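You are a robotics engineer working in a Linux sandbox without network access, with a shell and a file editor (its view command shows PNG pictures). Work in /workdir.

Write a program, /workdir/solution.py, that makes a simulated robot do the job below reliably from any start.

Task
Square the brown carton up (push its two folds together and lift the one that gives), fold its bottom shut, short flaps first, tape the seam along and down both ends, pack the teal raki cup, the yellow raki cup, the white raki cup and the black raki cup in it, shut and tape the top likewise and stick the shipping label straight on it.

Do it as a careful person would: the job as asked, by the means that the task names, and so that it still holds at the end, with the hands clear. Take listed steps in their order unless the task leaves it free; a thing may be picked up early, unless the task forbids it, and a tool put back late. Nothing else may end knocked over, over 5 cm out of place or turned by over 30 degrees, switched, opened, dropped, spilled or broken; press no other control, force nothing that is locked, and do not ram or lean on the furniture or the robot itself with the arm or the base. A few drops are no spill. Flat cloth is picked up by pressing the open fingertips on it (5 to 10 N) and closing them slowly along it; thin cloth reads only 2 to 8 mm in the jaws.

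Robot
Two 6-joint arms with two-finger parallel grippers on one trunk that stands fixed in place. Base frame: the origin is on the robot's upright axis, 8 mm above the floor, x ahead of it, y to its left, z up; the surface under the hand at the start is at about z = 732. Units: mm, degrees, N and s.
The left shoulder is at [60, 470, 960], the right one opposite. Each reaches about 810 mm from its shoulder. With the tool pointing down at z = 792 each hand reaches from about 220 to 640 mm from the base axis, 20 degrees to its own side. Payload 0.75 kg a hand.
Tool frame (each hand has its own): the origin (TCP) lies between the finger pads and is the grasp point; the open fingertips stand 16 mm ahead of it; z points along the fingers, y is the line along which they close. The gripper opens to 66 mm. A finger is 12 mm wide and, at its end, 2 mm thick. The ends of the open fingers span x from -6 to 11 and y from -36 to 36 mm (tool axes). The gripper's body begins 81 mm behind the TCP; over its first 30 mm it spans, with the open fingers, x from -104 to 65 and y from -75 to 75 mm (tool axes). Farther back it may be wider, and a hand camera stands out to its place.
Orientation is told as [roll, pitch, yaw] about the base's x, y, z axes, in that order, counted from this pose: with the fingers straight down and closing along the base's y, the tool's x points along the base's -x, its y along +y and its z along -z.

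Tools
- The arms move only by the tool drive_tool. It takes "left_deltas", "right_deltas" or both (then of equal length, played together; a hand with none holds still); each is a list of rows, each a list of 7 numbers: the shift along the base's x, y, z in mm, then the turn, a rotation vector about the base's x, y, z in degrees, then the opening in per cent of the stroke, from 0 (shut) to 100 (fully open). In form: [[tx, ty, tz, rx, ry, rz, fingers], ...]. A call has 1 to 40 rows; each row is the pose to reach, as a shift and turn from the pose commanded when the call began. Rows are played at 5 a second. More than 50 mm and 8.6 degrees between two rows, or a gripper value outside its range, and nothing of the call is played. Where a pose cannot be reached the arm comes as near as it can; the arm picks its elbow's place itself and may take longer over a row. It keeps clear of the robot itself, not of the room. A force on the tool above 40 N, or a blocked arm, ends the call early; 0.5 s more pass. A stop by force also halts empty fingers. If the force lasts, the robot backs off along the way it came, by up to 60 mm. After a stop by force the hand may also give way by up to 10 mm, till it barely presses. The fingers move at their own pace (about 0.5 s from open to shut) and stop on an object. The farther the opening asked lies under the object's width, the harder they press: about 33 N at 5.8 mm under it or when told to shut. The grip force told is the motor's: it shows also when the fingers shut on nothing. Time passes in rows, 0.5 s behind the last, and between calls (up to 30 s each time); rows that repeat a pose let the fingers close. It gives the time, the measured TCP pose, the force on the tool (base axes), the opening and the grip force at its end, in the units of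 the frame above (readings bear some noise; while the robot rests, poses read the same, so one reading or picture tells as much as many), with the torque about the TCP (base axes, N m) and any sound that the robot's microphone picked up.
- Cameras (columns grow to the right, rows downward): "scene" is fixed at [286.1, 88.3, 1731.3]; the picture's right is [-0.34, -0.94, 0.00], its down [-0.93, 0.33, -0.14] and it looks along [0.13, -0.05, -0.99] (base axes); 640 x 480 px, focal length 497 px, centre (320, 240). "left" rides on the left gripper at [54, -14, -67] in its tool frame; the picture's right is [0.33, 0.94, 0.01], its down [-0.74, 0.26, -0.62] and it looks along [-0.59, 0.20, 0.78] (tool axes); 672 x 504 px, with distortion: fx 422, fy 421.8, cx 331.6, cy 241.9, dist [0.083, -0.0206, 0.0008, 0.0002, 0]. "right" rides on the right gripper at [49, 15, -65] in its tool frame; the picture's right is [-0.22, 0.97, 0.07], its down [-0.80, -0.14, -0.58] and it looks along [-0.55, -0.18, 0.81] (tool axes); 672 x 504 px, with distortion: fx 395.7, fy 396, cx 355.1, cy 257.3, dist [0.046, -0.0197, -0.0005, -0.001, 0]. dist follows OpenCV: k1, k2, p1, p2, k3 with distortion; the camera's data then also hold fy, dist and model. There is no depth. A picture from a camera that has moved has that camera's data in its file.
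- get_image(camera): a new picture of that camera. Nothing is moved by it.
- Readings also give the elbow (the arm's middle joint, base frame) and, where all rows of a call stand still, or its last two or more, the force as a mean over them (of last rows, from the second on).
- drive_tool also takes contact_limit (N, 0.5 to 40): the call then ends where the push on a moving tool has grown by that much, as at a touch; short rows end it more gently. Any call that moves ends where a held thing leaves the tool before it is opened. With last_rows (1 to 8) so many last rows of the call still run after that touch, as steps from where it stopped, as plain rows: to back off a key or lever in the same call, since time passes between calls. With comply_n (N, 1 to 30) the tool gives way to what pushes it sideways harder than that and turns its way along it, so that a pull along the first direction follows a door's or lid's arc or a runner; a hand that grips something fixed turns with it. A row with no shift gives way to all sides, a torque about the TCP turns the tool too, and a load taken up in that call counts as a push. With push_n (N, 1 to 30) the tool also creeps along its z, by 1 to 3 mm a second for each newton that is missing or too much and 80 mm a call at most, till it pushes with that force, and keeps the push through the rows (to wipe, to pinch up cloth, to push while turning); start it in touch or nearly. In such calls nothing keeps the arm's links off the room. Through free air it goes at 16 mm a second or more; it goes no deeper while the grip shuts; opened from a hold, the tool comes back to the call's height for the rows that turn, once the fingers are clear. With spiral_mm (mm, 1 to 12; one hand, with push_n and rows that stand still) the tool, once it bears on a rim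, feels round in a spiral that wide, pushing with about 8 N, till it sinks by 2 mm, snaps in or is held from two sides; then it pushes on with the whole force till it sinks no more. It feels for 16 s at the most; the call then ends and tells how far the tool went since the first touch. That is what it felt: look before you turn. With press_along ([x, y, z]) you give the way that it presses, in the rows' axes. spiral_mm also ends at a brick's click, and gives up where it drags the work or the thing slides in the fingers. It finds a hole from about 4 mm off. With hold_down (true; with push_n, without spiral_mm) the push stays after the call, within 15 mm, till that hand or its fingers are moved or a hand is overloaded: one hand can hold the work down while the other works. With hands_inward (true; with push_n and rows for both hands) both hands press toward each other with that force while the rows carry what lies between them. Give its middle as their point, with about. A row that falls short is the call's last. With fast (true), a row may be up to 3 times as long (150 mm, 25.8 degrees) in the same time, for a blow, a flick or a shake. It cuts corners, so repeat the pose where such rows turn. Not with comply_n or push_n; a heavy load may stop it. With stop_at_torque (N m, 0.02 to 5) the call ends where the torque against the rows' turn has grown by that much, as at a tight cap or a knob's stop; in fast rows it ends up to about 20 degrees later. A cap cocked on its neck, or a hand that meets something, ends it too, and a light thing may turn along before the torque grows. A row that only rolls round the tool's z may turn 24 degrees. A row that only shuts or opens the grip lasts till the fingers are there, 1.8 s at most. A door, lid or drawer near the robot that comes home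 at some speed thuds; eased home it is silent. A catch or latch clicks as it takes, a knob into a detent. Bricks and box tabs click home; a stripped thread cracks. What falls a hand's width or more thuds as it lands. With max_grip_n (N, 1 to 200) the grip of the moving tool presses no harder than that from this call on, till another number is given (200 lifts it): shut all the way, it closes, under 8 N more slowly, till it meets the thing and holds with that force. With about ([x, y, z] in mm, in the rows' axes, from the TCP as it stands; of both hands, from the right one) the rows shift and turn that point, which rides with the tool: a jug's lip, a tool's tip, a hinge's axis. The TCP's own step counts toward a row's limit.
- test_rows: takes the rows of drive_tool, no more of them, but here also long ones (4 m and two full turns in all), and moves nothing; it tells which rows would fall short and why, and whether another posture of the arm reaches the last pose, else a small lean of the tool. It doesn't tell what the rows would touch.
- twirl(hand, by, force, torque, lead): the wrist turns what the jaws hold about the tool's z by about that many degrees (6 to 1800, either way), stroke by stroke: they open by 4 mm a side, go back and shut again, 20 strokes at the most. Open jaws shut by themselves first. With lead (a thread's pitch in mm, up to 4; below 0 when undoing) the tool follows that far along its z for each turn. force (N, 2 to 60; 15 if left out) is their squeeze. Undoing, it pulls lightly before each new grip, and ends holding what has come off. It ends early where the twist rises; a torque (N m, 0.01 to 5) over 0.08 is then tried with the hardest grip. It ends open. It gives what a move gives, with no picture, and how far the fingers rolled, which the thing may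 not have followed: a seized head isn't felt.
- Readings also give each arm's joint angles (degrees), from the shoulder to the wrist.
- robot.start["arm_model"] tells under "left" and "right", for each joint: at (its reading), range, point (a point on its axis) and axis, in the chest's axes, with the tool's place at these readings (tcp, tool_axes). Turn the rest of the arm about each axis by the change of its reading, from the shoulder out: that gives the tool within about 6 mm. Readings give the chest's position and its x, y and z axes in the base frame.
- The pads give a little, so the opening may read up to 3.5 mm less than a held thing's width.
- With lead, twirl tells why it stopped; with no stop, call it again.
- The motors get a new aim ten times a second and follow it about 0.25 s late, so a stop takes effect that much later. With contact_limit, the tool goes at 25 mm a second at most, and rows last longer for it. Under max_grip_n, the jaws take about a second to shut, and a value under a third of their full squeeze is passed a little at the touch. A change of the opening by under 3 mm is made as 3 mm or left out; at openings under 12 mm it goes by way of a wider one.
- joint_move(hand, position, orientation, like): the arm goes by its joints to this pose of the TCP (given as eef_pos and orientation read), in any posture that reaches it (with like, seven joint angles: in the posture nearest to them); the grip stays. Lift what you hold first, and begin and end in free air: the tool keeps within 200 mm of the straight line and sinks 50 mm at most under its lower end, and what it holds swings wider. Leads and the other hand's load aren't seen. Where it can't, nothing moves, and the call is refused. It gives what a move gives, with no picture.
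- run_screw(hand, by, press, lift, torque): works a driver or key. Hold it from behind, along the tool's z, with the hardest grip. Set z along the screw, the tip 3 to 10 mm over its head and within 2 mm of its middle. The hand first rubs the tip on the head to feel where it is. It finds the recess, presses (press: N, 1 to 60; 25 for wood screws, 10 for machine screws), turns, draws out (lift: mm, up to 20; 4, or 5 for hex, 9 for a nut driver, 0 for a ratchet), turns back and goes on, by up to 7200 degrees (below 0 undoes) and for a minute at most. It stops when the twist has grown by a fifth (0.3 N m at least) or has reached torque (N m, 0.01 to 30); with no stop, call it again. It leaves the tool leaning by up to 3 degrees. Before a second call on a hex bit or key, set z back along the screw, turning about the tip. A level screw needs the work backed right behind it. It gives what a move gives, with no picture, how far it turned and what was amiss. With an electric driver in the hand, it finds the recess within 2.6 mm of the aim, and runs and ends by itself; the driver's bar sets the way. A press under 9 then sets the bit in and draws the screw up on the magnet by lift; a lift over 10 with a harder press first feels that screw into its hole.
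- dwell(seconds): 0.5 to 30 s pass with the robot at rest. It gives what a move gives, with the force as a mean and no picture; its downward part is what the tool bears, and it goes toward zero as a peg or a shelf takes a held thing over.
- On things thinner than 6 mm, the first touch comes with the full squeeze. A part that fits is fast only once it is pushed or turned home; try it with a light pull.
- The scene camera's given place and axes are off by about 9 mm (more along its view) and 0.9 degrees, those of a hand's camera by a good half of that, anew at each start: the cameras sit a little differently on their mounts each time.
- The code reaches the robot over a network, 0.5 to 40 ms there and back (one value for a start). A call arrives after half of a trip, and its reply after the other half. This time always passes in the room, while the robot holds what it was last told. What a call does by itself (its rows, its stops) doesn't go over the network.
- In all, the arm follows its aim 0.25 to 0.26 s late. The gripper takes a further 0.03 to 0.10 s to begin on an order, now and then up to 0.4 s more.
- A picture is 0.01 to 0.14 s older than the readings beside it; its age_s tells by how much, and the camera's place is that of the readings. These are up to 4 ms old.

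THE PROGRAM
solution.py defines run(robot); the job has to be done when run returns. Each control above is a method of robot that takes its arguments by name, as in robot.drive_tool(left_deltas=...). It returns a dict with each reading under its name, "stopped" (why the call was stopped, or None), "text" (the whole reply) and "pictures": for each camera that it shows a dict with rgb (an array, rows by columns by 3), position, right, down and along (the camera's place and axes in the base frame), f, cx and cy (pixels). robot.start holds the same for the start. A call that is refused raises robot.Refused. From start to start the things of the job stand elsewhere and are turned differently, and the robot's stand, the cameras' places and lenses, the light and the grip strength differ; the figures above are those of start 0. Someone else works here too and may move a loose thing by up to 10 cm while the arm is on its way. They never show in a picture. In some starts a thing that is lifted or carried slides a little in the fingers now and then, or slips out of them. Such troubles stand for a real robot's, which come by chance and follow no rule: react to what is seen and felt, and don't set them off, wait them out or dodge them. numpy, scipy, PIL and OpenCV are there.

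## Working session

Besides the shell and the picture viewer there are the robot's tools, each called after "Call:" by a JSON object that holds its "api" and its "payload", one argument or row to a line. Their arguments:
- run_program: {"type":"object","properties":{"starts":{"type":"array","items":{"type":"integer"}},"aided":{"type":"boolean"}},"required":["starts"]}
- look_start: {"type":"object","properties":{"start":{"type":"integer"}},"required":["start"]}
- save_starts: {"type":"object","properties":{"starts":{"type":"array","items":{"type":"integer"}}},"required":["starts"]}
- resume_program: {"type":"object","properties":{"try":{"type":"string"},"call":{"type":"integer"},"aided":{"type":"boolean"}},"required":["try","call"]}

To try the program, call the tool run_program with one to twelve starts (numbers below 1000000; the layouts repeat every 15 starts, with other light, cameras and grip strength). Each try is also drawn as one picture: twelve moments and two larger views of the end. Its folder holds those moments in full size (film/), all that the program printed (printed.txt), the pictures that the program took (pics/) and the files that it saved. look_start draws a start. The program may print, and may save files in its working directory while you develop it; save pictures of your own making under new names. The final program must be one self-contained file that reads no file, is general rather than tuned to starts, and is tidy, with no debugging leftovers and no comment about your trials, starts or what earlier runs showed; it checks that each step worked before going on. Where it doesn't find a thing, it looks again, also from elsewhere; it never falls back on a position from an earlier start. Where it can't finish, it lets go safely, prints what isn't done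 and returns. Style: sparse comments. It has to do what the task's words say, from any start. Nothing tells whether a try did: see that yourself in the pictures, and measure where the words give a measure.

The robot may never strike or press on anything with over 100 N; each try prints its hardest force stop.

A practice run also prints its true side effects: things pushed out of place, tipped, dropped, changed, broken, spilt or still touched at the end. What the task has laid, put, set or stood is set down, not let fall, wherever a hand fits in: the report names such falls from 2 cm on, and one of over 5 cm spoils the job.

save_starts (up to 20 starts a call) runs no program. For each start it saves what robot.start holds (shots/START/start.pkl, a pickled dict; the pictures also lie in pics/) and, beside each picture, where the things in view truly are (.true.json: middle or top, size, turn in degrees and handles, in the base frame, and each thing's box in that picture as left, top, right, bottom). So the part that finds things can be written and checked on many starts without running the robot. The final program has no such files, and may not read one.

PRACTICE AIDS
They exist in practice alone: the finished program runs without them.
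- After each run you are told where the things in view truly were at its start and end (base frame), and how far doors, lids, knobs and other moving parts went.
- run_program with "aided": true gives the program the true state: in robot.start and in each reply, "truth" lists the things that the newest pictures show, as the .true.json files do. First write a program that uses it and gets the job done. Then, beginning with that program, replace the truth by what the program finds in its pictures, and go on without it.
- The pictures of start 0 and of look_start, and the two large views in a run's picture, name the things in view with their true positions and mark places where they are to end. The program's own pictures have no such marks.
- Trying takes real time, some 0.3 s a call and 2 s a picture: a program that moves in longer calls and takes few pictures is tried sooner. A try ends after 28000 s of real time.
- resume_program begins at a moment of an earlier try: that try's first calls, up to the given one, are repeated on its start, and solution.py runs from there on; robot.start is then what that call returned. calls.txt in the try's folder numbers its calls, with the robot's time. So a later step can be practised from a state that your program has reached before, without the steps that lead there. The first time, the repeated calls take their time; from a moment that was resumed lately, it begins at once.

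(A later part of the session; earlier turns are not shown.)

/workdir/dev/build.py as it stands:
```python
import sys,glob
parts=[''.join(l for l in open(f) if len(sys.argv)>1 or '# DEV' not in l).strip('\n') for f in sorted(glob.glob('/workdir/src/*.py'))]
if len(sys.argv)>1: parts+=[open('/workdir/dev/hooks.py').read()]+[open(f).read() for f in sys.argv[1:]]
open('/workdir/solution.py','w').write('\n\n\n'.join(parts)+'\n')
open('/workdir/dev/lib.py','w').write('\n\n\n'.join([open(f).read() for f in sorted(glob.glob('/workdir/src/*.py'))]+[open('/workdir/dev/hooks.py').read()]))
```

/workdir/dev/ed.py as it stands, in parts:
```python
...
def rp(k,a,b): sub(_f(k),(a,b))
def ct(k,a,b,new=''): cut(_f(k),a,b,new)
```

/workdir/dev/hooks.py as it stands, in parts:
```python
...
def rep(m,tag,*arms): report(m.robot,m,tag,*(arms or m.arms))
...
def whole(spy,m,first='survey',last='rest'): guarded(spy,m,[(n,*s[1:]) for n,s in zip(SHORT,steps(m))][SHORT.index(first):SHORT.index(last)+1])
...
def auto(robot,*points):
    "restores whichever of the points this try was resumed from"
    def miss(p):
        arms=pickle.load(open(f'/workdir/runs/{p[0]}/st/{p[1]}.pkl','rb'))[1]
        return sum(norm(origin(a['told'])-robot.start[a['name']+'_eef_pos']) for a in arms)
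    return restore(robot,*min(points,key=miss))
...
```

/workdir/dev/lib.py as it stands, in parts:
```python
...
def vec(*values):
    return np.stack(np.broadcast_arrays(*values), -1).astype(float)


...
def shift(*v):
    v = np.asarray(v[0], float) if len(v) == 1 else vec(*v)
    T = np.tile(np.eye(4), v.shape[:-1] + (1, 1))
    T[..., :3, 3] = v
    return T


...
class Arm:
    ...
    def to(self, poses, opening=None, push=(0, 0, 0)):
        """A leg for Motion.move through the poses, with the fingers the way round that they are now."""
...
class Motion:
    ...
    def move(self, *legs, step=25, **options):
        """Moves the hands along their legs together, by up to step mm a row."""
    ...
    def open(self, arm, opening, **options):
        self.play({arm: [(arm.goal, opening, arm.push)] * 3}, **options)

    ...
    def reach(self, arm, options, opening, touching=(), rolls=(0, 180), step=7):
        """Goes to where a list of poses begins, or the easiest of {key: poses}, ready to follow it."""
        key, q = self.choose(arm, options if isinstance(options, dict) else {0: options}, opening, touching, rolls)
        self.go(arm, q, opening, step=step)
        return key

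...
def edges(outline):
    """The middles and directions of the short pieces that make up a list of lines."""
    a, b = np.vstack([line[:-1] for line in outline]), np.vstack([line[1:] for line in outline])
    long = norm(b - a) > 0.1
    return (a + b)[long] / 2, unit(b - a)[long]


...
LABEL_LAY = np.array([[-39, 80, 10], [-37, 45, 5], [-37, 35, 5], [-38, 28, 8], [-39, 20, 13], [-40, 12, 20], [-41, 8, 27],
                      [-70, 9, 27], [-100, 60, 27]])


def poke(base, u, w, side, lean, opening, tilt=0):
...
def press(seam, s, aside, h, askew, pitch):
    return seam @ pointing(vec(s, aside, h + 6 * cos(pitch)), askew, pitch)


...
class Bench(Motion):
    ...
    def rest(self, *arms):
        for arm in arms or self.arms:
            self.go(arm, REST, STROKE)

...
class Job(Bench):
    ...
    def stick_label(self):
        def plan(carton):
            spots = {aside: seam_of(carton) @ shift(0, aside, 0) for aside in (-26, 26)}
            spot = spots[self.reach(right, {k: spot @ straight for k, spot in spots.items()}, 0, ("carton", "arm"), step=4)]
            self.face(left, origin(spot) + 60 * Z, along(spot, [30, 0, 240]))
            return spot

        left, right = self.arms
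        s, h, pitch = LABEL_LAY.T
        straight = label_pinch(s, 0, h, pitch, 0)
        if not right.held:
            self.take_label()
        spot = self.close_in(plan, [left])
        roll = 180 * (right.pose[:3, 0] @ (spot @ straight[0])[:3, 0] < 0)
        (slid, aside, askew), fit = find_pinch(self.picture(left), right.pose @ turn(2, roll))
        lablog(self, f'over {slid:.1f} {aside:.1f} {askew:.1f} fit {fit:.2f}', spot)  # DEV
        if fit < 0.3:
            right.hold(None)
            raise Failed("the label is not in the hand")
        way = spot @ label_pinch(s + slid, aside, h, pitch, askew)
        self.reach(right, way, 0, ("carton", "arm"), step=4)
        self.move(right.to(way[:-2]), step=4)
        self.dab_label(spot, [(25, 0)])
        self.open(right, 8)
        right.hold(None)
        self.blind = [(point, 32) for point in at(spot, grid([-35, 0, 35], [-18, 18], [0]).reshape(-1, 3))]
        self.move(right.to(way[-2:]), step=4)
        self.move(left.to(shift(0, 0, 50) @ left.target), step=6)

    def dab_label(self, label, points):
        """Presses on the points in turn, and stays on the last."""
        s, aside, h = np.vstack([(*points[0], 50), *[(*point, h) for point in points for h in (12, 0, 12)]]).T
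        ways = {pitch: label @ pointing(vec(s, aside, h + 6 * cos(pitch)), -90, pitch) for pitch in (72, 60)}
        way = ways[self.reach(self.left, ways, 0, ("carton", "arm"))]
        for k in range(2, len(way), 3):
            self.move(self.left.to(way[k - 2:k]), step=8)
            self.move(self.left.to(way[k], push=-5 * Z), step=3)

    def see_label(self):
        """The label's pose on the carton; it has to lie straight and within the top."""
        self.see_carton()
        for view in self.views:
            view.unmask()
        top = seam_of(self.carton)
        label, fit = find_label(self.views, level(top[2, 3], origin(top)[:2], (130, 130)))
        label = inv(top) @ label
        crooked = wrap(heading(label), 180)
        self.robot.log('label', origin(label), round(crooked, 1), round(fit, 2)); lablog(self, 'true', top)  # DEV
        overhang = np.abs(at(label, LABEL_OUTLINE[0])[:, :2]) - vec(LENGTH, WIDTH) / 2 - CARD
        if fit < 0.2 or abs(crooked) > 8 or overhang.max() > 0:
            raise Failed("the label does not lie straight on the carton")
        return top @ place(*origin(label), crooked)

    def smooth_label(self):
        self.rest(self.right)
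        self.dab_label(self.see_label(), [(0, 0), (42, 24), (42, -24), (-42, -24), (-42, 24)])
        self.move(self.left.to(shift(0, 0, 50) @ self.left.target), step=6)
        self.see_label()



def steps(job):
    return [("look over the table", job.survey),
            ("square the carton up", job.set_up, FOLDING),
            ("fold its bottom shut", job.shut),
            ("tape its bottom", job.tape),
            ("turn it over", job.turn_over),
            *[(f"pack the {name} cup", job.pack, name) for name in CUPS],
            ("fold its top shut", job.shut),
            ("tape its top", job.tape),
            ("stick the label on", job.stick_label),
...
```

```bash
cd /workdir && cat src/25_motion.py; cat src/20_arm.py
```

```text
# ------------------------------------------------------------------ motion

def shape_gap(a, b):
    return (norm(a[0][..., :, None, :] - b[0][..., None, :, :]) - a[1][:, None] - b[1]).min((-1, -2))


def route(start, end, detours, weights, clearance, wanted):
    """The shortest way by some of the detours that keeps the wanted clearance, but near its ends."""
    nodes = np.vstack([start, end, detours])
    first, last = clearance(nodes[:2]) - 2

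    def free(q):
        near_ends = np.minimum(first + 0.1 * norm((q - start) * weights), last + 0.1 * norm((q - end) * weights))
        return clearance(q) >= np.minimum(wanted, near_ends)

    nodes = nodes[free(nodes) | (np.arange(len(nodes)) < 2)]
    lengths = norm((nodes[:, None] - nodes) * weights) + 10
    checked = set()
    for _ in range(1500):
        before = dijkstra(lengths, indices=1, return_predecessors=True)[1]
        if before[0] < 0:
            break
        way = [0]
        while way[-1] != 1:
            way.append(before[way[-1]])
        for a, b in set(zip(way, way[1:])) - checked:
            if not free(np.linspace(nodes[a], nodes[b], int(lengths[a, b] / 12) + 3)[1:-1]).all():
                lengths[a, b] = lengths[b, a] = 0
                break
            checked.add((a, b))
        else:
            return nodes[way]
    return None


class Motion:
    """Moves the arms through a room that is known as named lists of boxes."""

    def __init__(self, robot):
        self.robot = robot
        self.left, self.right = self.arms = [Arm(name, robot.start) for name in ("left", "right")]
        self.room = {"trunk": [box(np.eye(4), [-400, -650, 780], [200, 650, 840]),
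                               box(np.eye(4), [-400, -650, 600], [110, 650, 780])]}
        self.heard, self.blind = "", []
        self.random = np.random.default_rng(0)

    def take(self, reply):
        self.heard += " ".join(line for line in reply["text"].split("\n") if line.startswith("heard"))
        for arm in self.arms:
            arm.read(reply)
        return reply

    def other(self, arm):
        return self.right if arm is self.left else self.left

    def obstacles(self, ignore=()):
        return [b for name, boxes in self.room.items() if name not in ignore for b in boxes]

    def clearance(self, arm, q, opening, ignore=()):
        shape, other = arm.shape(q, opening), self.other(arm)
        gap = (gap_to(self.obstacles(ignore), shape[0]) - shape[1]).min(-1)
        return gap if "arm" in ignore else np.minimum(gap, shape_gap(shape, other.shape(other.goal, other.opening)))

    def rate(self, arm, poses, opening, ignore=(), rolls=(0, 180)):
        """How easily the hand passes through the poses (below 0: not), and its joint angles at the first."""
        poses = np.reshape(poses, (-1, 4, 4))
        dense = np.concatenate([poses[:1]] + [between(A, B, int(distance(A, B) / 15) + 1)
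                                              for A, B in zip(poses, poses[1:])])
        rated = []
        for roll, bent in itertools.product(rolls, (1, -1)):
            q = arm.ik(dense @ turn(2, roll), bent)
            ease = min(arm.margin(q).min(), 45 - np.abs(np.diff(q, axis=0)).max(initial=0), 15)
            if ease > -2:
                # The shapes are generous, so a slight overlap will do where nothing else does.
                gap = self.clearance(arm, q, arm.width if arm.held else opening, ignore).min()
                ease = min(ease, max(gap, gap / 3.5))
            rated.append((ease - roll / 60 - 0.01 * np.abs(q[0] - arm.goal).max(), ease, q[0]))
        return max(rated, key=lambda r: r[0])[1:]

    def choose(self, arm, options, opening, ignore=(), rolls=(0, 180)):
        """Of {key: poses}, the easiest one's key and first joint angles; earlier ones and near ones go first."""
        rated = []
        for rank, (key, poses) in enumerate(options.items()):
            ease, q = self.rate(arm, poses, opening, ignore, rolls)
            if ease > -2:
                rated.append((ease - 4 * rank / len(options) - 0.01 * np.abs(q - arm.goal).max(), key, q))
        if not rated:
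            raise Failed(f"the {arm.name} hand has no room to work")
        return max(rated, key=lambda r: r[0])[1:]

    def play(self, paths, **options):
        """Plays rows of (joint angles, opening, push) on one arm or on both."""
        self.heard = ""
        state = {arm: (arm.aim, arm.goal, arm.sense, arm.opening, arm.push) for arm in paths}
        rows = []
        for k in range(max(len(path) for path in paths.values())):
            before, state = state, {}
            for arm, path in paths.items():
                q, opening, push = path[min(k, len(path) - 1)]
                sense = np.clip(before[arm][2] + (q - before[arm][1]) / 0.08, -1, 1)
                state[arm] = (arm.command(q, sense, push), q, sense, opening, push)
            parts = int(max(distance(before[arm][0], state[arm][0]) for arm in paths) / 33) + 1
            aims = {arm: between(before[arm][0], state[arm][0], parts) for arm in paths}
            rows += [{arm: (aims[arm][i],) + state[arm][1:] for arm in paths} for i in range(parts)]
        for first in range(0, len(rows), 40):
            batch = rows[first:first + 40]
            deltas = {arm.name + "_deltas": [
                np.r_[difference(arm.aim, row[arm][0]), np.clip(row[arm][3] / STROKE * 100, 0, 100)].tolist()
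                for row in batch] for arm in paths}
            reply = self.take(self.robot.drive_tool(**deltas, **options))
            for arm in paths:
                arm.aim, arm.goal, arm.sense, arm.opening, arm.push = batch[-1][arm]
            short = [arm for arm in paths if arm.name + " hand out of reach" in reply["text"]]
            for arm in short:
                arm.anchored = False
            if reply["stopped"] or any(distance(arm.pose, arm.target) > 20 for arm in short):
                for arm in paths:
                    arm.halt()
                raise Failed(reply["stopped"]) if reply["stopped"] else FellShort("a hand fell short")

    def move(self, *legs, step=25, **options):
        """Moves the hands along their legs together, by up to step mm a row."""
        paths = {leg.arm: [] for leg in legs}
        here = {leg.arm: leg.arm.target for leg in legs}
        for k in range(len(legs[0].poses)):
            count = int(max(distance(here[leg.arm], leg.poses[k]) for leg in legs) / step) + 1
            for arm, poses, opening, pushes in legs:
                angles = arm.ik(between(here[arm], poses[k], count))
                if arm.margin(angles).min() < min(-2, arm.margin(arm.goal) - 1):
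                    raise Failed(f"the {arm.name} hand cannot reach {origin(poses[k]).round()}")
                paths[arm] += [(q, opening, pushes[k]) for q in angles]
                here[arm] = poses[k]
        self.play(paths, **options)

    def open(self, arm, opening, **options):
        self.play({arm: [(arm.goal, opening, arm.push)] * 3}, **options)

    def grasp(self, arm, what, least, most, force=200):
        self.open(arm, 0, max_grip_n=force)
        self.robot.log('grasp', what, arm.name, arm.width)  # DEV
        if not least <= arm.width <= most:
            raise Failed(f"the {arm.name} hand missed the {what}")

    def back_off(self, arm):
        """Lets go of a flap and draws the hand back from whatever it touches."""
        if self.clearance(arm, arm.goal, arm.width) < 20:
            self.move(arm.to(arm.pose), step=10)
            if not arm.held and arm.width > arm.opening + 1:
                self.open(arm, min(arm.width + 35, STROKE))
            ways = [arm.target @ shift(0, 0, -70), shift(0, 0, 30) @ arm.target @ shift(0, 0, -40), shift(0, 0, 60) @ arm.target]
            self.move(arm.to(max(ways, key=lambda pose: min(arm.margin(arm.ik(pose)), 1))), step=8)

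    def way(self, arm, end, opening):
        """Joint angles that lead clear of everything from where the arm is to end."""
        detours = [arm.ik(shift(0, 0, up) @ arm.fk(q) @ shift(0, 0, -back), np.sign(q[4]))
                   for q in (arm.goal, end) for up in (0, 40, 100, 180) for back in (0, 40, 100)]
        mixed = arm.goal + (end - arm.goal) * self.random.uniform(0, 1, (150, 6))
        mixed += self.random.normal([-5, -15, -5, 0, 0, 0], [15, 15, 15, 15, 20, 15], mixed.shape)
        detours = np.vstack([detours, mixed])
        for wanted in (30, 15, 5):
            found = route(arm.goal, end, detours[arm.margin(detours) > 2], vec(9, 9, 7, 3, 4, 2),
                          lambda q: self.clearance(arm, q, max(opening, arm.width)), wanted)
            if found is not None:
                return found
        raise Failed(f"the {arm.name} hand finds no free way")

    def go(self, arm, end, opening=None, step=7, tries=3):
        """Takes the arm to these joint angles by a free way."""
        opening = arm.opening if opening is None else opening
        nodes = self.way(arm, end, opening)
        angles = []
        for a, b in zip(nodes, nodes[1:]):
            q = np.linspace(a, b, int(np.abs(b - a).max() / step) + 2)[1:]
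            if a[4] * b[4] < 0:
                # A straight wrist cannot tell roll from twist, so both rest while it passes through.
                q = np.linspace(a, b, 2 * len(q) + 1)[1:]
                moving = np.cumsum(np.r_[np.abs(q[:-1, 4]) > 10, True])
                q[:, 3::2] = a[3::2] + np.outer(moving / moving[-1], (b - a)[3::2])
                q = q[np.abs(q[:, 4]) > 2]
            angles += list(q)
        try:
            self.play({arm: [(q, opening, np.zeros(6)) for q in angles]})
        except FellShort:
            if tries == 1:
                raise
            arm.goal = np.r_[arm.q[:4], np.copysign(14, end[4]) if abs(arm.q[4]) < 10 else arm.q[4], arm.q[5]]
            self.anchor(arm)
            return self.go(arm, end, opening, step, tries - 1)
        if not arm.anchored or np.abs(arm.q - end).max() > 8:
            self.anchor(arm)

    def reach(self, arm, options, opening, touching=(), rolls=(0, 180), step=7):
        """Goes to where a list of poses begins, or the easiest of {key: poses}, ready to follow it."""
        key, q = self.choose(arm, options if isinstance(options, dict) else {0: options}, opening, touching, rolls)
        self.go(arm, q, opening, step=step)
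        return key

    def anchor(self, arm):
        """Rows count from the commanded pose, so make that a known one."""
        aim = arm.command(arm.goal, arm.sense, arm.push)
        angles = Rotation.from_matrix(aim[:3, :3] @ np.diag([-1, 1, -1])).as_euler("xyz", degrees=True)
        try:
            self.take(self.robot.joint_move(hand=arm.name, position=origin(aim).tolist(),
                                            orientation=angles.tolist(), like=np.insert(arm.goal, 2, 0).tolist()))
            arm.aim, arm.anchored = aim, True
        except self.robot.Refused:
            arm.aim = arm.command(arm.q, arm.sense, arm.push)
        if np.abs(arm.q - arm.goal).max() > 20:
            arm.halt()
            raise Failed(f"the {arm.name} arm did not get to its place")

    def face(self, arm, target, offset, opening=STROKE):
        """Turns the hand's camera on the target from about that offset."""
        for spread in (70, 80, 100, 130):
            stray = np.vstack([np.zeros(3), self.random.normal(0, 25, (20, 3)), self.random.normal(0, spread, (60, 3))])
            cameras = np.array([frame(target + eye, -eye, vec(0.3, 0.2, 1)) for eye in offset + stray])
            poses = cameras[:, None] @ turn(2, np.arange(0, 360, 20)) @ turn(0, -10) @ inv(arm.mount)
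            q = np.array([arm.ik(poses, bent) for bent in (1, -1)])
            cost = (norm((q - arm.goal) * [1, 1, 1, 0.5, 0.5, 0.4]) * 0.3 + norm(stray)[:, None])[arm.margin(q) > 6]
            q = q[arm.margin(q) > 6]
            free = self.clearance(arm, q, opening) > 20
            if free.any():
                return self.go(arm, q[free][cost[free].argmin()], opening)
        raise Failed(f"the {arm.name} hand cannot look at {np.round(target)}")

    def settle(self, arm):
        for _ in range(4):
            before = arm.told
            self.take(self.robot.dwell(seconds=0.5))
            if distance(before, arm.told) < 0.6:
                return

    def picture(self, arm):
        self.settle(arm)
        return View(self.robot.get_image(camera=arm.name)["pictures"][arm.name], arm, self.other(arm), self.blind)

    def look(self, arm, target, offset, opening=STROKE):
        self.face(arm, target, offset, opening)
        return self.picture(arm)
# -------------------------------------------------------------------- arms

UPPER_ARM = vec(59.55, 0, 300)
FOREARM = 300.0
HAND = 199.8
STROKE = 66.0
TIP = vec(1.5, 0, 16)
LIMITS = np.array([[-175, 175], [-104, 70], [14, 178], [-175, 175], [-105, 126], [-175, 175]])
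# The soft joints: degrees lost to friction, then per N m: more friction, own weight, load.
LAG = vec(0.26, 0.2, 0.25, 0.16, 0.15, 0.33)
RUB = vec(0.1, 0.078, 0.058, 0.1, 0.1, 0.1)
SAG = vec(0, 0.158, 0.155, 0.62, 0.3, 1.0)
GIVE = vec(1.1, 0.2, 0.22, 0.8, 0.45, 1.5)
# Shapes as balls (x, y, z, radius).
FINGER_SHAPE = np.array([[1.5, 2, 10, 6], [1.5, 4, -2, 9], [1.5, 7, -16, 13], [-10, 12, -38, 16], [13, 12, -38, 16]])
HAND_SHAPE = np.array([[x, y, -78, 18] for x in (-13, 15) for y in (-60, -30, 0, 30, 60)] + [
    [-50, 0, -125, 25], [-94, 0, -115, 32], [0, -15, -115, 35], [0, 15, -115, 35], [0, 0, -160, 40], [0, 0, -200, 45]])
FOREARM_SHAPE = np.array([[0, 0, z, 42] for z in range(0, 300, 50)])

Leg = namedtuple("Leg", "arm poses opening pushes")


def pointing(point, head, pitch, roll=0):
    """The hand with its fingertips at point; without roll, they stand side by side."""
    return shift(point) @ turn(2, head) @ turn(1, 90 + pitch) @ turn(2, roll) @ shift(-TIP)


def camera_place(picture):
    return frame(picture["position"], picture["along"], np.array(picture["right"]))


class Arm:
    """One arm's kinematics. Joint angles are the motors', poses are the true ones."""

    def __init__(self, name, start):
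        self.name = name
        self.sign = -1 if name == "left" else 1
        self.shoulder = np.add(start["chest position"], start["arm_model"][name]["point"][1])
        self.offsets = np.zeros(6)
        self.base_error = np.zeros(3)
        self.camera_error = np.zeros(6)
        self.white = vec(200, 200, 200)
        self.hold(None)
        self.read(start)
        self.mount = inv(self.told) @ camera_place(start["pictures"][name])
        self.opening = self.width
        self.halt()

    def read(self, reply):
        name = self.name
        self.told = shift(reply[name + "_eef_pos"])
        turned = Rotation.from_euler("xyz", reply[name + "_orientation"], degrees=True)
        self.told[:3, :3] = turned.as_matrix() @ np.diag([-1, 1, -1])
        angles = np.delete(reply[name + "_joint angles"], 2)
        self.q = self.solve(self.told, np.sign(angles[4])) if abs(angles[4]) > 3 else angles
        self.width = reply[name + "_width"]
        self.force = np.array(reply[name + "_ft_force"])

    def hold(self, name, grip=np.eye(4), balls=(), weight=0, middle=(0, 0, 0)):
        """Notes what the hand holds; the grip, the balls of its shape and its middle are in the thing's frame."""
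        balls = np.reshape(balls, (-1, 4))
        self.held, self.grip = name, grip
        self.held_shape = np.c_[at(inv(grip), balls[:, :3]), balls[:, 3]]
        self.load = (weight, at(inv(grip), middle))

    def halt(self):
        """The arm is now told to stay about where it is."""
        self.goal, self.sense, self.push = self.q, np.zeros(6), np.zeros(6)
        self.aim = self.command(self.q, self.sense, self.push)
        self.anchored = False

    def links(self, q):
        upper = shift(self.shoulder) @ turn(2, self.sign * q[..., 0]) @ turn(1, q[..., 1])
        fore = upper @ shift(UPPER_ARM) @ turn(1, q[..., 2])
        wrist = fore @ shift(0, 0, FOREARM) @ turn(2, self.sign * q[..., 3])
        tool = wrist @ turn(1, q[..., 4]) @ turn(2, self.sign * q[..., 5]) @ shift(0, 0, HAND)
        return upper, fore, wrist, tool

    def solve(self, T, bent):
        """The ideal arm's joint angles for a pose, with the wrist bent one way (1) or the other (-1)."""
        w = at(T, [0, 0, -HAND]) - self.shoulder
        a, b = norm(UPPER_ARM), FOREARM
        d = np.clip(norm(w), 50, a + b - 1e-3)
        waist, lean = atan2(w[..., 1], w[..., 0]), atan2(norm(w[..., :2]), w[..., 2])
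        upper = lean - np.degrees(np.arccos((a * a + d * d - b * b) / (2 * a * d))) - atan2(*UPPER_ARM[::2])
        fore = lean + np.degrees(np.arccos((b * b + d * d - a * a) / (2 * b * d)))
        M = turn(1, -fore) @ turn(2, -waist) @ T
        roll, twist = atan2(bent * M[..., 1, 2], bent * M[..., 0, 2]), atan2(bent * M[..., 2, 1], -bent * M[..., 2, 0])
        bend = bent * atan2(norm(M[..., :2, 2]), M[..., 2, 2])
        return vec(self.sign * waist, upper, fore - upper, self.sign * roll, bend, self.sign * twist)

    def fk(self, q):
        return shift(self.base_error) @ self.links(q + self.offsets)[3]

    def camera(self, q, mount):
        return self.fk(q) @ nudged(mount, self.camera_error)

    def ik(self, T, bent=None):
        bent = bent or np.sign(self.goal[4] + self.offsets[4])
        return self.solve(shift(-self.base_error) @ T, bent) - self.offsets

    @staticmethod
    def margin(q):
        """Degrees left to the nearest joint stop, to the stretched elbow or to the straight wrist."""
        return np.minimum(np.minimum(q - LIMITS[:, 0], LIMITS[:, 1] - q).min(-1), np.abs(q[..., 4]) - 5)

    def shape(self, q, opening):
        """The middles and radii of balls that make up the forearm, the hand and what it holds."""
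        _, fore, _, tool = self.links(q + self.offsets)
        finger = FINGER_SHAPE + [0, opening / 2, 0, 0]
        hand = np.vstack([finger, finger * [1, -1, 1, 1], [54, 14 * self.sign, -75, 20], HAND_SHAPE, self.held_shape])
        middles = np.concatenate([at(tool, hand[:, :3]), at(fore, FOREARM_SHAPE[:, :3])], -2)
        return middles + self.base_error, np.r_[hand[:, 3], FOREARM_SHAPE[:, 3]]

    def command(self, q, sense, push):
        """The pose to ask for so that the joints come to q and the tool exerts push (N, N mm)."""
        upper, fore, wrist, tool = self.links(q)
        s = self.sign
        axes = np.array([s * Z, upper[:3, 1], upper[:3, 1], s * fore[:3, 2], wrist[:3, 1], s * tool[:3, 2]])
        pivots = np.array([origin(T) for T in (upper, upper, fore, wrist, wrist, wrist)])

        def torque(point, force, last=5):
            return (np.cross(point - pivots, force) * axes).sum(1) * (np.arange(6) <= last) / 1000

        weight = (torque(at(upper, [21, 0, 228]), -7.8 * Z, 1) + torque(at(fore, [0, 0, 187]), -7.2 * Z, 2)
                  + torque(at(tool, [-10, 0, -95]), -7.8 * Z))
        load = torque(origin(tool), push[:3]) + axes @ push[3:] / 1000
        load += torque(at(tool, self.load[1]), self.load[0] * Z)
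        return self.links(q - SAG * weight + GIVE * load + (LAG + RUB * np.abs(load - weight)) * sense)[3]

    def strength(self, direction):
        """The hardest push that way which the arm does not take for being blocked."""
        slack, taut = [origin(self.command(self.goal, self.sense, np.r_[f * direction, 0, 0, 0])) for f in (0, 10)]
        return 10 * 57 / norm(taut - slack)

    def to(self, poses, opening=None, push=(0, 0, 0)):
        """A leg for Motion.move through the poses, with the fingers the way round that they are now."""
        poses = np.reshape(poses, (-1, 4, 4))
        if poses[0, :3, 0] @ self.target[:3, 0] < 0:
            poses = poses @ turn(2, 180)
        pushes = np.zeros((len(poses), 6))
        pushes[:, :np.shape(push)[-1]] = push
        return Leg(self, poses, self.opening if opening is None else opening, pushes)

    @property
    def pose(self):
        return self.fk(self.q)

    @property
    def target(self):
        return self.fk(self.goal)
```

```bash
cd /workdir && grep -H "===== \(label\|smooth\|home\)" runs/099_*/out.txt; cat exp/x.py; cat dev/ed.py; cat dev/o.sh; sed -n '/===== label/,$p' runs/099_start66/out.txt | cut -c1-200
```

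```text
runs/099_start56/out.txt:#725 ===== label t 1735.6
runs/099_start56/out.txt:#753 ===== smooth t 1820.5
runs/099_start56/out.txt:#799 ===== home t 1896.0
runs/099_start63/out.txt:#824 ===== label t 1917.4
runs/099_start63/out.txt:#889 ===== smooth t 2079.9
runs/099_start63/out.txt:#936 ===== home t 2161.5
runs/099_start66/out.txt:#780 ===== label t 1747.9
runs/099_start66/out.txt:#808 ===== smooth t 1834.3
runs/099_start66/out.txt:#853 ===== home t 1912.2
runs/099_start72/out.txt:#1022 ===== label t 2295.2
runs/099_start72/out.txt:#1049 ===== smooth t 2378.9
runs/099_start72/out.txt:#1095 ===== home t 2458.1
runs/099_start73/out.txt:#803 ===== label t 1856.8
runs/099_start73/out.txt:#831 ===== smooth t 1941.2
runs/099_start73/out.txt:#874 ===== home t 2017.6
def run(robot):
    spy,m=auto(robot,('093_start32',789))
    m.things['white']=shift(594,-138,m.table); m.things['black']=shift(380,-180,m.table); m.lost[:]=['white','black']; m.berths={'teal':vec(-34,30,0),'yellow':vec(34,30,0)}
    def drop():
        R=m.right; m.right_cup('black'); b=vec(34,-30)
        arm,_=m.take_cup('black',[(R,cup_pinch(-1,15),[cup_berth(m.carton,b)])]); way=m.cup_way(arm,[cup_berth(m.carton,b)])
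        m.move(arm.to(shift(along(m.carton.pose,[-20,0,0]))@way[0]@shift(0,0,25)@turn(0,-30)@shift(0,0,-25)@arm.grip)); m.open(arm,40); arm.hold(None)
        m.spot_packed('black'); m.spot_packed('white')
    guarded(spy,m,[('stock',m.take_stock),('drop',drop),('white',m.pack,'white')])
def sub(p,*pairs):
    p='/workdir/'+p; s=open(p).read()
    for a,b in pairs:
        assert a in s,(p,a); s=s.replace(a,b)
    open(p,'w').write(s)
def cut(p,start,end,new=''):
    p='/workdir/'+p; s=open(p).read(); i=s.index(start); j=s.index(end,i+1) if end else len(s)
    open(p,'w').write(s[:i]+new+s[j:])
import glob as _g
def _f(k): return _g.glob(f'/workdir/src/{k}*')[0][9:]
def rp(k,a,b): sub(_f(k),(a,b))
def ct(k,a,b,new=''): cut(_f(k),a,b,new)
#!/bin/bash
# usage: o.sh run_glob [from-section] : compact log
for d in /workdir/runs/$1; do echo "--- $(basename $d)"; sed -n "/===== ${2:-}/,\$p" $d/out.txt | sed -E 's/ +/ /g; s/\[ /[/g; s/ \]/]/g; s/ (bot LRFB|top)( (-?[01]|\?)){4}( |$)/ /g; s/ top( (-?[01]|\?)){4} / /; s/np.float64//g; s/ wall( (89|90|91|\?)){3} bot LRFB( (89|90|91|\?)){4} top/ top/; s/\.( |\])/\1/g; s/\.0 / /g' | sed -E '/>> heard:[^|]*$/{s/#[0-9]+ >> heard: /(/;s/$/)/;N;s/\n/ /}'; grep -A30 Traceback $d/printed.txt | tail -6; done
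#780 ===== label t 1747.9
#784 spot label 1 [ 556 -168  820][  0   0 -30] 0.33 [-1.8  0.7 -0.2  0.4]
#789 peeled (array([-11., -11.,  58.]), False, np.float64(-0.4), 35) 0.0
#796 close in 0.93
#800 over -0.8 3.1 14.2 fit 0.86 (array([-12., -11.,  56.]), array([ -1., -14.,  62.]), np.float64(-14.5), 26) 0.0
#808 ===== smooth t 1834.3
#823 carton [423  77 792][   0    0 -132] 90 [90. 90. 90. 90.] 0.97 off[ 0.6 -0.2  0.2  0.   0.   0. ] true 90 [90.2 90.  90.3 90. ]
#823 label [  0.6 -27.    0. ] -0.4 0.76
#825 true (array([-108.,  -49.,  286.]), array([  1., -27.,  -1.]), np.float64(-0.3), 0) 65.9
#851 carton [423  76 792][   0    0 -132] 90 [90. 90. 90. 90.] 0.97 off[ 0.3 -0.5  0.2  0.   0.  -0. ] true 90 [90.2 89.9 90.3 89.9]
#851 label [  1.1 -26.9   0. ] -0.4 0.75
#853 true (array([-111.,  -51.,  285.]), array([  1., -27.,  -1.]), np.float64(-0.3), 0) 65.9
#853 ===== home t 1912.2
#859 spot gun 2 [405 504 774][ 0  0 -5] 0.4 [ 0.7  1.9  0.8 -0.4]
#859 ===== rest t 1920.9
#861 END t 1934.7 cpu 128
```

```bash
cd /workdir && python - <<'E'
import sys; sys.path.insert(0,'dev')
from ed import *
rp('80','''        self.dab_label(spot, [(25, 0)])
''','''        tacks = {pitch: press(spot, 25, 0, vec(50, 12, 0), -90, pitch) for pitch in (72, 60)}
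        tack = tacks[self.reach(left, tacks, 0, ("carton", "arm"))]
        self.move(left.to(tack[1]), step=8)
        self.move(left.to(tack[2], push=-5 * Z), step=3)
''')
rp('80','''        self.move(right.to(way[-2:]), step=4)
        self.move(left.to(shift(0, 0, 50) @ left.target), step=6)
''','''        self.move(right.to(way[-2:]), step=4)
        self.move(left.to(tack[0]), step=6)
''')
ct('80','    def dab_label','    def see_label')
ct('80','    def smooth_label',None,'''    def smooth_label(self):
        """Strokes it from end to end, near its middle line and then near its edges."""
        left, right = self.arms
        self.rest(right)
        label = self.see_label()
        self.rest(left)
        ways = {(askew, pitch): press(label, *LABEL_STROKE.T, askew, pitch) for askew in (0, 15) for pitch in (52, 44, 36)}
        for opening in (20, 54):
            way = ways[self.reach(right, ways, opening, ("carton",))]
            self.move(right.to(way[1]), step=8)
            self.move(right.to(way[2], push=-8 * Z), step=3)
            self.move(right.to(way[3:-1], push=-8 * Z), step=6)
            rep(self, 'stroked', right)  # DEV
            self.move(right.to(way[-2:]), step=8)
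        self.rest(right)
        self.see_label()
''')
rp('60','''                      [-70, 9, 27], [-100, 60, 27]])
''','''                      [-70, 9, 27], [-100, 60, 27]])
LABEL_STROKE = np.array([[25, 0, 50], [25, 0, 12], [25, 0, 0], [51, 0, 0], [-51, 0, 0], [-51, 0, 50]])
''')
E
cat > exp/x.py <<'E'
def run(robot):
    spy,m=auto(robot,('099_start66',780),('099_start56',725),('099_start73',803))
    whole(spy,m,'label','smooth')
E
python dev/build.py exp/x.py
```

```text
(no output)
```

Call:
{"api": "resume_program", "payload": {
  "try": "099_start66",
  "call": 780,
  "aided": true
}}

```text
start 66: the program ran to its end; ended at 2294 s after 253 calls; force stops 0; side effects: none; picture: runs/101_start66/film.png
truly, at the start (base frame, mm): brown carton middle [390.0, 214.0, 749.0], turned -59.0 degrees; teal raki cup middle [431.0, -74.0, 773.0], turned -154.0 degrees; brown carton inside top [356.0, 194.0, 821.0], turned -59.0 degrees; yellow raki cup middle [589.0, -26.0, 773.0], turned -177.0 degrees; white raki cup middle [358.0, -27.0, 773.0], turned 64.0 degrees; black raki cup middle [519.0, -14.0, 773.0], turned 145.0 degrees; shipping label middle [560.0, -167.0, 823.0], turned -120.0 degrees; brown carton left wall middle [377.0, 236.0, 756.0], turned to 2.0 degrees (shut 90.0, open 0.0); brown carton left top flap middle [443.0, 276.0, 756.0], turned to 0.0 degrees (shut 90.0, open 0.0); brown carton front top flap middle [459.0, 257.0, 749.0], turned to -0.0 degrees (shut 90.0, open 0.0); brown carton left bottom flap middle [311.0, 195.0, 756.0], turned to 0.0 degrees (shut 90.0, open 0.0); brown carton front bottom flap middle [320.0, 172.0, 749.0], turned to -0.0 degrees (shut 90.0, open 0.0); brown carton back wall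 middle [463.0, 95.0, 758.0], turned to 178.0 degrees (shut 90.0, open 0.0); blue t-shirt middle [509.0, -532.0, 774.0], its own corners (two of the hem, then the upper outer ends) [[454.0, -555.0, 753.0], [479.0, -509.0, 749.0], [518.0, -566.0, 749.0], [507.0, -386.0, 755.0]], the middle of its top edge [548.0, -494.0, 749.0], 20% lying open; brown carton back top flap middle [532.0, 137.0, 758.0], turned to 0.0 degrees (shut 90.0, open 0.0); brown carton back bottom flap middle [394.0, 53.0, 758.0], turned to 0.0 degrees (shut 90.0, open 0.0)
truly, at the end (base frame, mm): brown carton middle [390.0, -65.0, 795.0], turned -143.0 degrees; shipping label middle [363.0, -29.0, 842.0], turned -53.0 degrees; blue t-shirt middle [509.0, -532.0, 774.0], its own corners (two of the hem, then the upper outer ends) [[454.0, -555.0, 753.0], [479.0, -509.0, 749.0], [518.0, -566.0, 749.0], [507.0, -386.0, 755.0]], the middle of its top edge [548.0, -494.0, 749.0], 20% lying open; clay rosette middle [359.0, 719.0, 777.0], turned -90.0 degrees; red tape gun middle [500.0, 513.0, 776.0], turned -5.0 degrees; clay leaf middle [437.0, 720.0, 777.0], turned -90.0 degrees; loop handle middle [516.0, 720.0, 789.0], turned 0.0 degrees; clay rosette middle [358.0, 801.0, 777.0], turned -90.0 degrees; slate slab middle [437.0, 760.0, 760.0], turned -90.0 degrees; clay leaf middle [437.0, 801.0, 777.0], turned -90.0 degrees; loop handle middle [515.0, 802.0, 789.0], turned 0.0 degrees
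truly, parts that move: brown carton left wall turns from 90 (shut) to 0 (open) degrees: 2 at the start, 2 to 135 on the way, 89.6 at the end; brown carton left top flap turns from 90 (shut) to 0 (open) degrees: 0 at the start, 0 to 105.1 on the way, 89.9 at the end; brown carton front top flap turns from 90 (shut) to 0 (open) degrees: -0 at the start, -10.7 to 90.3 on the way, 90.3 at the end; brown carton left bottom flap turns from 90 (shut) to 0 (open) degrees: 0 at the start, 0 to 104.9 on the way, 89.7 at the end; brown carton front bottom flap turns from 90 (shut) to 0 (open) degrees: -0 at the start, -0 to 90.3 on the way, 90 at the end; brown carton back wall turns from 90 (shut) to 0 (open) degrees: 178 at the start, 45 to 178 on the way, 90.4 at the end; brown carton back top flap turns from 90 (shut) to 0 (open) degrees: 0 at the start, -12.2 to 90.3 on the way, 90.2 at the end; brown carton back bottom flap turns from 90 (shut) to 0 (open) degrees: 0 at the start, -9.8 to 90.3 on the way, 90 at the end
```

```bash
cd /workdir && dev/o.sh '101_*' label | cut -c1-220 | head -50
```

```text
--- 101_start66
#780 ===== label t 1747.9
#785 spot label 1 [556 -167 820][0 0 -30] 0.35 [-2.1 1.4 -0.2 0.3]
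#790 peeled (array([-11., -10., 58]), False, (-0.3), 35) 0.0
#796 close in 0.93
#800 over -1.7 1.3 15.1 fit 0.84 (array([-11., -12., 57]), array([-1., -13., 61]), (-15.5), 26) 0.0
#808 ===== smooth t 1832.9
#821 carton [423 77 792][0 0 -131] 90 [90 90 90 90] 0.97 off[0.6 -0.2 0.2 0 0 0.1] true 90 [90.2 90 90.3 90]
#821 label [0.2 -26.3 0] -0 0.75
#823 true (array([-110., -51., 285]), array([0., -26., -1]), (0.4), 0) 65.9
#829 stroked top 90 90 90 90 [442 -15 795][90 0 -138] R e[3 0 1] F[3 5 4] w20
#834 stroked top 90 90 90 90 [391 -66 795][90 0 -143] R e[3 -1 0] F[4 4 4] w54
#850 carton [345 -9 792][0 0 -143] 90 [90 90 90 90] 0.66 off[0.3 0.3 0.2 0 -0.1 0] true 90 [90.2 89.9 90.3 89.9]
#866 carton [344 -9 792][0 0 -143] 90 [90 90 90 90] 0.72 off[-0.6 0 0.2 0 -0 0.1] true 90 [90.2 89.9 90.3 89.9]
#866 RETRY the carton does not look as it should ['smooth_label2203', 'see_label2175', 'see_carton1418']
#884 carton [345 -9 792][0 0 -143] 90 [90 90 90 90] 0.66 off[0.2 0.2 0.2 0 0 -0] true 90 [90.2 89.9 90.3 89.9]
#899 carton [344 -9 792][0 0 -143] 90 [90 90 90 90] 0.72 off[-0.9 -0.2 0.2 0 0 0] true 90 [90.2 89.9 90.3 89.9]
#899 RETRY the carton does not look as it should ['take_stock1510', 'see_carton1418']
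#916 carton [345 -9 792][0 0 -143] 90 [90 90 90 90] 0.66 off[-0.1 -0 0.2 0 0 -0] true 90 [90.2 89.9 90.3 89.9]
#931 carton [344 -9 792][0 0 -143] 90 [90 90 90 90] 0.72 off[-0.6 -0.2 0.2 0 0 0.1] true 90 [90.2 89.9 90.3 89.9]
#931 RETRY the carton does not look as it should ['take_stock1510', 'see_carton1418']
#950 carton [345 -9 792][0 0 -143] 90 [90 90 90 90] 0.67 off[0.1 0 0.2 0 0 0.1] true 90 [90.2 89.9 90.3 89.9]
#965 carton [344 -9 792][0 0 -143] 90 [90 90 90 90] 0.72 off[-0.9 -0.2 0.2 0 0 -0] true 90 [90.2 89.9 90.3 89.9]
#965 RETRY the carton does not look as it should ['take_stock1510', 'see_carton1418']
#982 carton [345 -9 792][0 0 -143] 90 [90 90 90 90] 0.67 off[0.5 0.5 0.2 0 0 -0.1] true 90 [90.2 89.9 90.3 89.9]
#998 carton [344 -9 792][0 0 -143] 90 [90 90 90 90] 0.72 off[-0.9 -0.3 0.2 0 0 -0.1] true 90 [90.2 89.9 90.3 89.9]
#998 RETRY the carton does not look as it should ['take_stock1510', 'see_carton1418']
#1015 carton [345 -9 792][0 0 -143] 90 [90 90 90 90] 0.66 off[0.6 0.3 0.2 0 0 0.1] true 90 [90.2 89.9 90.3 89.9]
#1030 carton [344 -10 792][0 0 -143] 90 [90 90 90 90] 0.72 off[-0.9 -0.7 0.2 0 0 0.1] true 90 [90.2 89.9 90.3 89.9]
#1030 RETRY the carton does not look as it should ['take_stock1510', 'see_carton1418']
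#1033 FAILED the carton does not look as it should
#1033 END t 2294 cpu 45
```

```bash
cd /workdir && cat src/45_vision.py src/30_camera.py; python - <<'E'
from PIL import Image
import glob
fs=[f for f in sorted(glob.glob('runs/101_start66/my/8*.png')) if 834<int(f.split('/')[-1][:3])<=850]
print(fs)
im=Image.new('RGB',(672*2,504*2))
for k,f in enumerate(fs): im.paste(Image.open(f),(672*(k%2),504*(k//2)))
im.resize((1008,756)).save('view/a.png')
E
```

```text
# ------------------------------------------------------------------ vision

CORNERS = grid([-1, 1], [-1, 1], [-1, 1]).reshape(-1, 3)


def corners(boxes):
    return [at(pose, CORNERS * half) for pose, half in boxes]


def ring(x, y, z, radius):
    angles = np.arange(0, 361, 10)
    return vec(x + radius * cos(angles), y + radius * sin(angles), z)


def stroke(*points):
    return np.vstack([np.linspace(a, b, int(norm(np.subtract(b, a)) / 4) + 2) for a, b in zip(points, points[1:])])


def rectangle(x0, y0, x1, y1, z):
    return stroke((x0, y0, z), (x1, y0, z), (x1, y1, z), (x0, y1, z), (x0, y0, z))


def edges(outline):
    """The middles and directions of the short pieces that make up a list of lines."""
    a, b = np.vstack([line[:-1] for line in outline]), np.vstack([line[1:] for line in outline])
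    long = norm(b - a) > 0.1
    return (a + b)[long] / 2, unit(b - a)[long]


def climb(score, start, spread, rounds=16, count=50):
    """The values near start that score best; score rates many rows of values at once."""
    random = np.random.default_rng(0)
    best, scatter = np.zeros(len(start)), np.eye(len(start))
    for _ in range(rounds):
        tries = random.multivariate_normal(best, scatter, count)
        good = tries[np.argsort(score(start + tries * spread))[-count // 5:]]
        scatter = 0.5 * scatter + 0.5 * (good - best).T @ (good - best) / len(good)
        best = good.mean(0)
    return start + best * spread


def edge_map(views, points):
    """Edges that the views agree on in a level grid of points, as complex numbers of twice their angle."""
    total, count = 0, 0.7
    for view in views:
        seen = ndimage.binary_erosion(view.sample(points, view.clear) > 0, iterations=2)
        picture = view.sample(points, cv2.GaussianBlur(np.sqrt(view.tones), (0, 0), 1))
        slope = (cv2.Sobel(picture, -1, 0, 1) + 1j * cv2.Sobel(picture, -1, 1, 0)) ** 2
        slope = slope.mean(-1)
        total, count = total + seen * slope / (np.abs(slope) + 0.04), count + seen
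    return total / count


def search(views, outline, points, yaws):
    """How well the outline fits at each of a level grid of points, and at which of the yaws."""
    found = edge_map(views, points)
    cell = points[1, 0, 0] - points[0, 0, 0]
    middles, directions = edges(outline)
    reach = int(norm(middles[:, :2]).max() / cell) + 3
    fits = []
    for yaw in yaws:
        where, d = np.round(at(turn(2, yaw), middles) / cell).astype(int) + reach, along(turn(2, yaw), directions)
        stamp = np.zeros((2 * reach + 1,) * 2, complex)
        np.add.at(stamp, (where[:, 0], where[:, 1]), (d[:, 1] + 1j * d[:, 0]) ** 2 / len(d))
        fits.append(ndimage.gaussian_filter(fftconvolve(found, stamp[::-1, ::-1], "same").real, 0.6))
    return np.max(fits, 0), np.asarray(yaws)[np.argmax(fits, 0)]


def best_place(views, outline, points, yaws):
    fit, yaw = search(views, outline, points, yaws)
    k = np.unravel_index(fit.argmax(), fit.shape)
    return place(*points[k], yaw[k]), fit[k]


def contrast(views, outline, poses, reach=0.8):
    """How sharply the pictures change across a level outline at each of the poses."""
    middles, directions = edges(outline)
    sides = [at(poses, middles + side * np.cross(directions, Z)) for side in (-reach, reach)]
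    total = 0
    for view in views:
        inner, outer = [np.sqrt(view.sample(side, view.tones)) for side in sides]
        total += (np.tanh(3 * norm(inner - outer)) * view.sample(sides[0], view.clear)).mean(-1)
    return total / len(views)


def cover(views, weights, solids):
    """The sum of each view's weights under the outline of convex solids, for many tries of them at once."""
    total = np.zeros(len(solids[0]))
    for view, weight in zip(views, weights):
        scale = len(weight) / len(view.rgb)
        drawn = [np.int32(((view.project(solid) + 0.5) * scale - 0.5) * 16) for solid in solids]
        for k in range(len(total)):
            mask = np.zeros(weight.shape, np.uint8)
            for solid in drawn:
                cv2.fillConvexPoly(mask, cv2.convexHull(solid[k]), 1, shift=4)
            total[k] += cv2.mean(weight, mask)[0] * cv2.countNonZero(mask) / scale ** 2
    return total
# ----------------------------------------------------------------- cameras

FINGER = np.linspace([[-6, -1, 17.5], [9, -1, 17.5], [9, 3.5, 17.5], [-6, 3.5, 17.5]],
                     [[-33, -1, -55], [36, -1, -55], [36, 33, -55], [-33, 33, -55]], 8).reshape(-1, 3)


class View:
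    """A hand camera's picture with its lens and its pose (x right, y down, z along)."""

    def __init__(self, picture, arm, other, blind=()):
        self.rgb = picture["rgb"]
        self.focal = vec(picture["f"], picture.get("fy", picture["f"]))
        self.centre = vec(picture["cx"], picture["cy"])
        self.lens = np.array(picture.get("dist", np.zeros(5)), float)
        self.arm, self.q, self.width = arm, arm.q, arm.width
        self.mount = inv(arm.links(arm.q)[3]) @ camera_place(picture)
        self.balls = [*blind, *zip(*other.shape(other.q, other.width)),
                      *zip(at(arm.pose, arm.held_shape[:, :3]), arm.held_shape[:, 3])]
        self.develop()

    def develop(self):
        """Works out the pose, the colours relative to white and where the robot is not in the way."""
        self.pose = self.arm.camera(self.q, self.mount)
        self.tones = np.float32(self.rgb / self.arm.white)
        self.clear = np.ones(self.rgb.shape[:2], np.uint8)
        for side in (1, -1):
            finger = at(self.arm.fk(self.q), (FINGER + Y * self.width / 2) * [1, side, 1])
            cv2.fillConvexPoly(self.clear, cv2.convexHull(np.int32(self.project(finger))), 0)
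        for middle, radius in self.balls:
            local = at(inv(self.pose), middle)
            if local[2] > 1.5 * radius:
                rim = at(frame(local, local, X), ring(0, 0, 0, 1.2 * radius))
                cv2.fillConvexPoly(self.clear, cv2.convexHull(np.int32(self.pixels(rim))), 0)

    def unmask(self):
        self.balls = []
        self.develop()

    def pixels(self, local):
        depth = np.maximum(local[..., 2], 1e-3)
        x, y = np.clip(local[..., 0] / depth, -9, 9), np.clip(local[..., 1] / depth, -9, 9)
        k1, k2, p1, p2, _ = self.lens
        r2 = np.minimum(x * x + y * y, 2)
        k = 1 + k1 * r2 + k2 * r2 * r2
        bent = np.stack([x * k + 2 * p1 * x * y + p2 * (r2 + 2 * x * x),
                         y * k + 2 * p2 * x * y + p1 * (r2 + 2 * y * y)], -1)
        return bent * self.focal + self.centre

    def project(self, points):
        return self.pixels(at(inv(self.pose), points))

    def bearings(self, pixels):
        K = np.array([[self.focal[0], 0, self.centre[0]], [0, self.focal[1], self.centre[1]], [0, 0, 1]])
        flat = cv2.undistortPoints(np.array(pixels, float).reshape(-1, 1, 2), K, self.lens).reshape(-1, 2)
        return unit(np.c_[flat, np.ones(len(flat))])

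    def sample(self, points, image):
        """An image's values at a grid of points in the room."""
        where = self.project(points).astype(np.float32)
        return cv2.remap(image, where[..., 0], where[..., 1], cv2.INTER_LINEAR)
['runs/101_start66/my/840_l.png', 'runs/101_start66/my/844_l.png', 'runs/101_start66/my/847_r.png', 'runs/101_start66/my/850_r.png']
```

View /workdir/view/a.png

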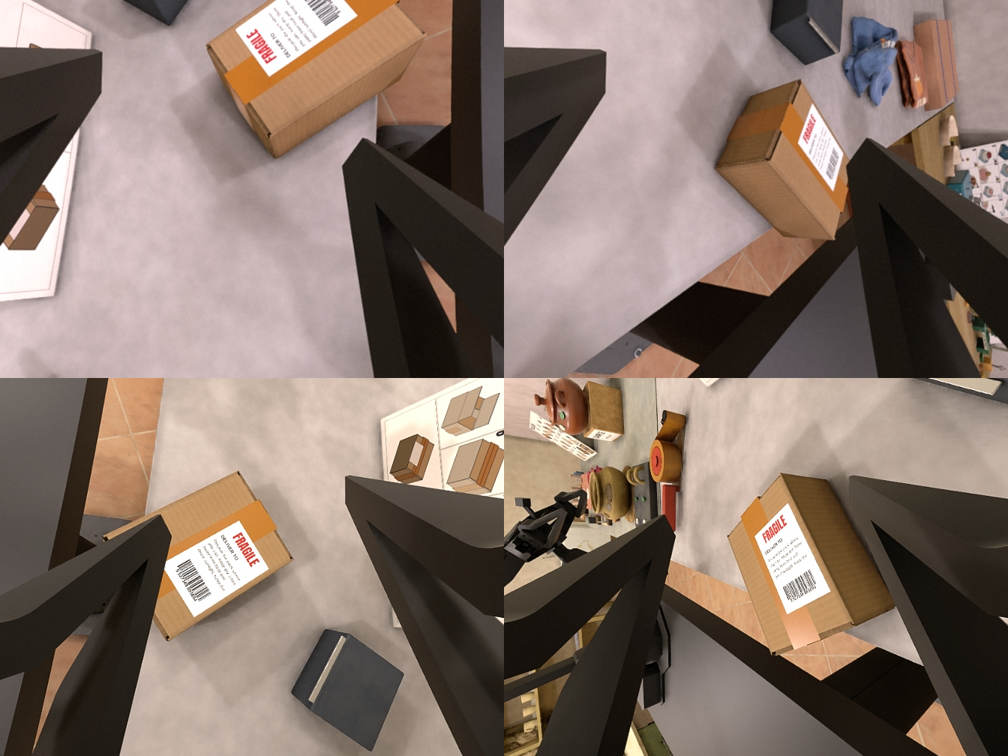

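```bash
cd /workdir && ls runs/101_start66/my/*.png | head -8; ls runs/05[78]*/my/*.png | head -40
```

```text
runs/101_start66/my/1005_l.png
runs/101_start66/my/1009_l.png
runs/101_start66/my/1012_r.png
runs/101_start66/my/1015_r.png
runs/101_start66/my/1019_l.png
runs/101_start66/my/1023_l.png
runs/101_start66/my/1026_r.png
runs/101_start66/my/1030_r.png
runs/057_start7/my/188_before_r.png
runs/057_start7/my/191_grip_r.png
runs/057_start7/my/194_s-60_r.png
runs/057_start7/my/197_s-130_r.png
runs/057_start7/my/199_s-130_r.png
runs/058_start7/my/208_laid_r.png
runs/058_start7/my/211_laid_l.png
runs/058_start7/my/215_open_l.png
runs/058_start7/my/220_free_l.png
runs/058_start7/my/229_done_l.png
runs/058_start7/my/230_done_r.png
```

```bash
cd /workdir && python - <<'E'
from PIL import Image
fs=['runs/057_start7/my/199_s-130_r.png','runs/058_start7/my/211_laid_l.png','runs/058_start7/my/215_open_l.png','runs/058_start7/my/220_free_l.png']
im=Image.new('RGB',(672*2,504*2))
for k,f in enumerate(fs): im.paste(Image.open(f),(672*(k%2),504*(k//2)))
im.save('view/a.png')
E
```

```text
(no output)
```

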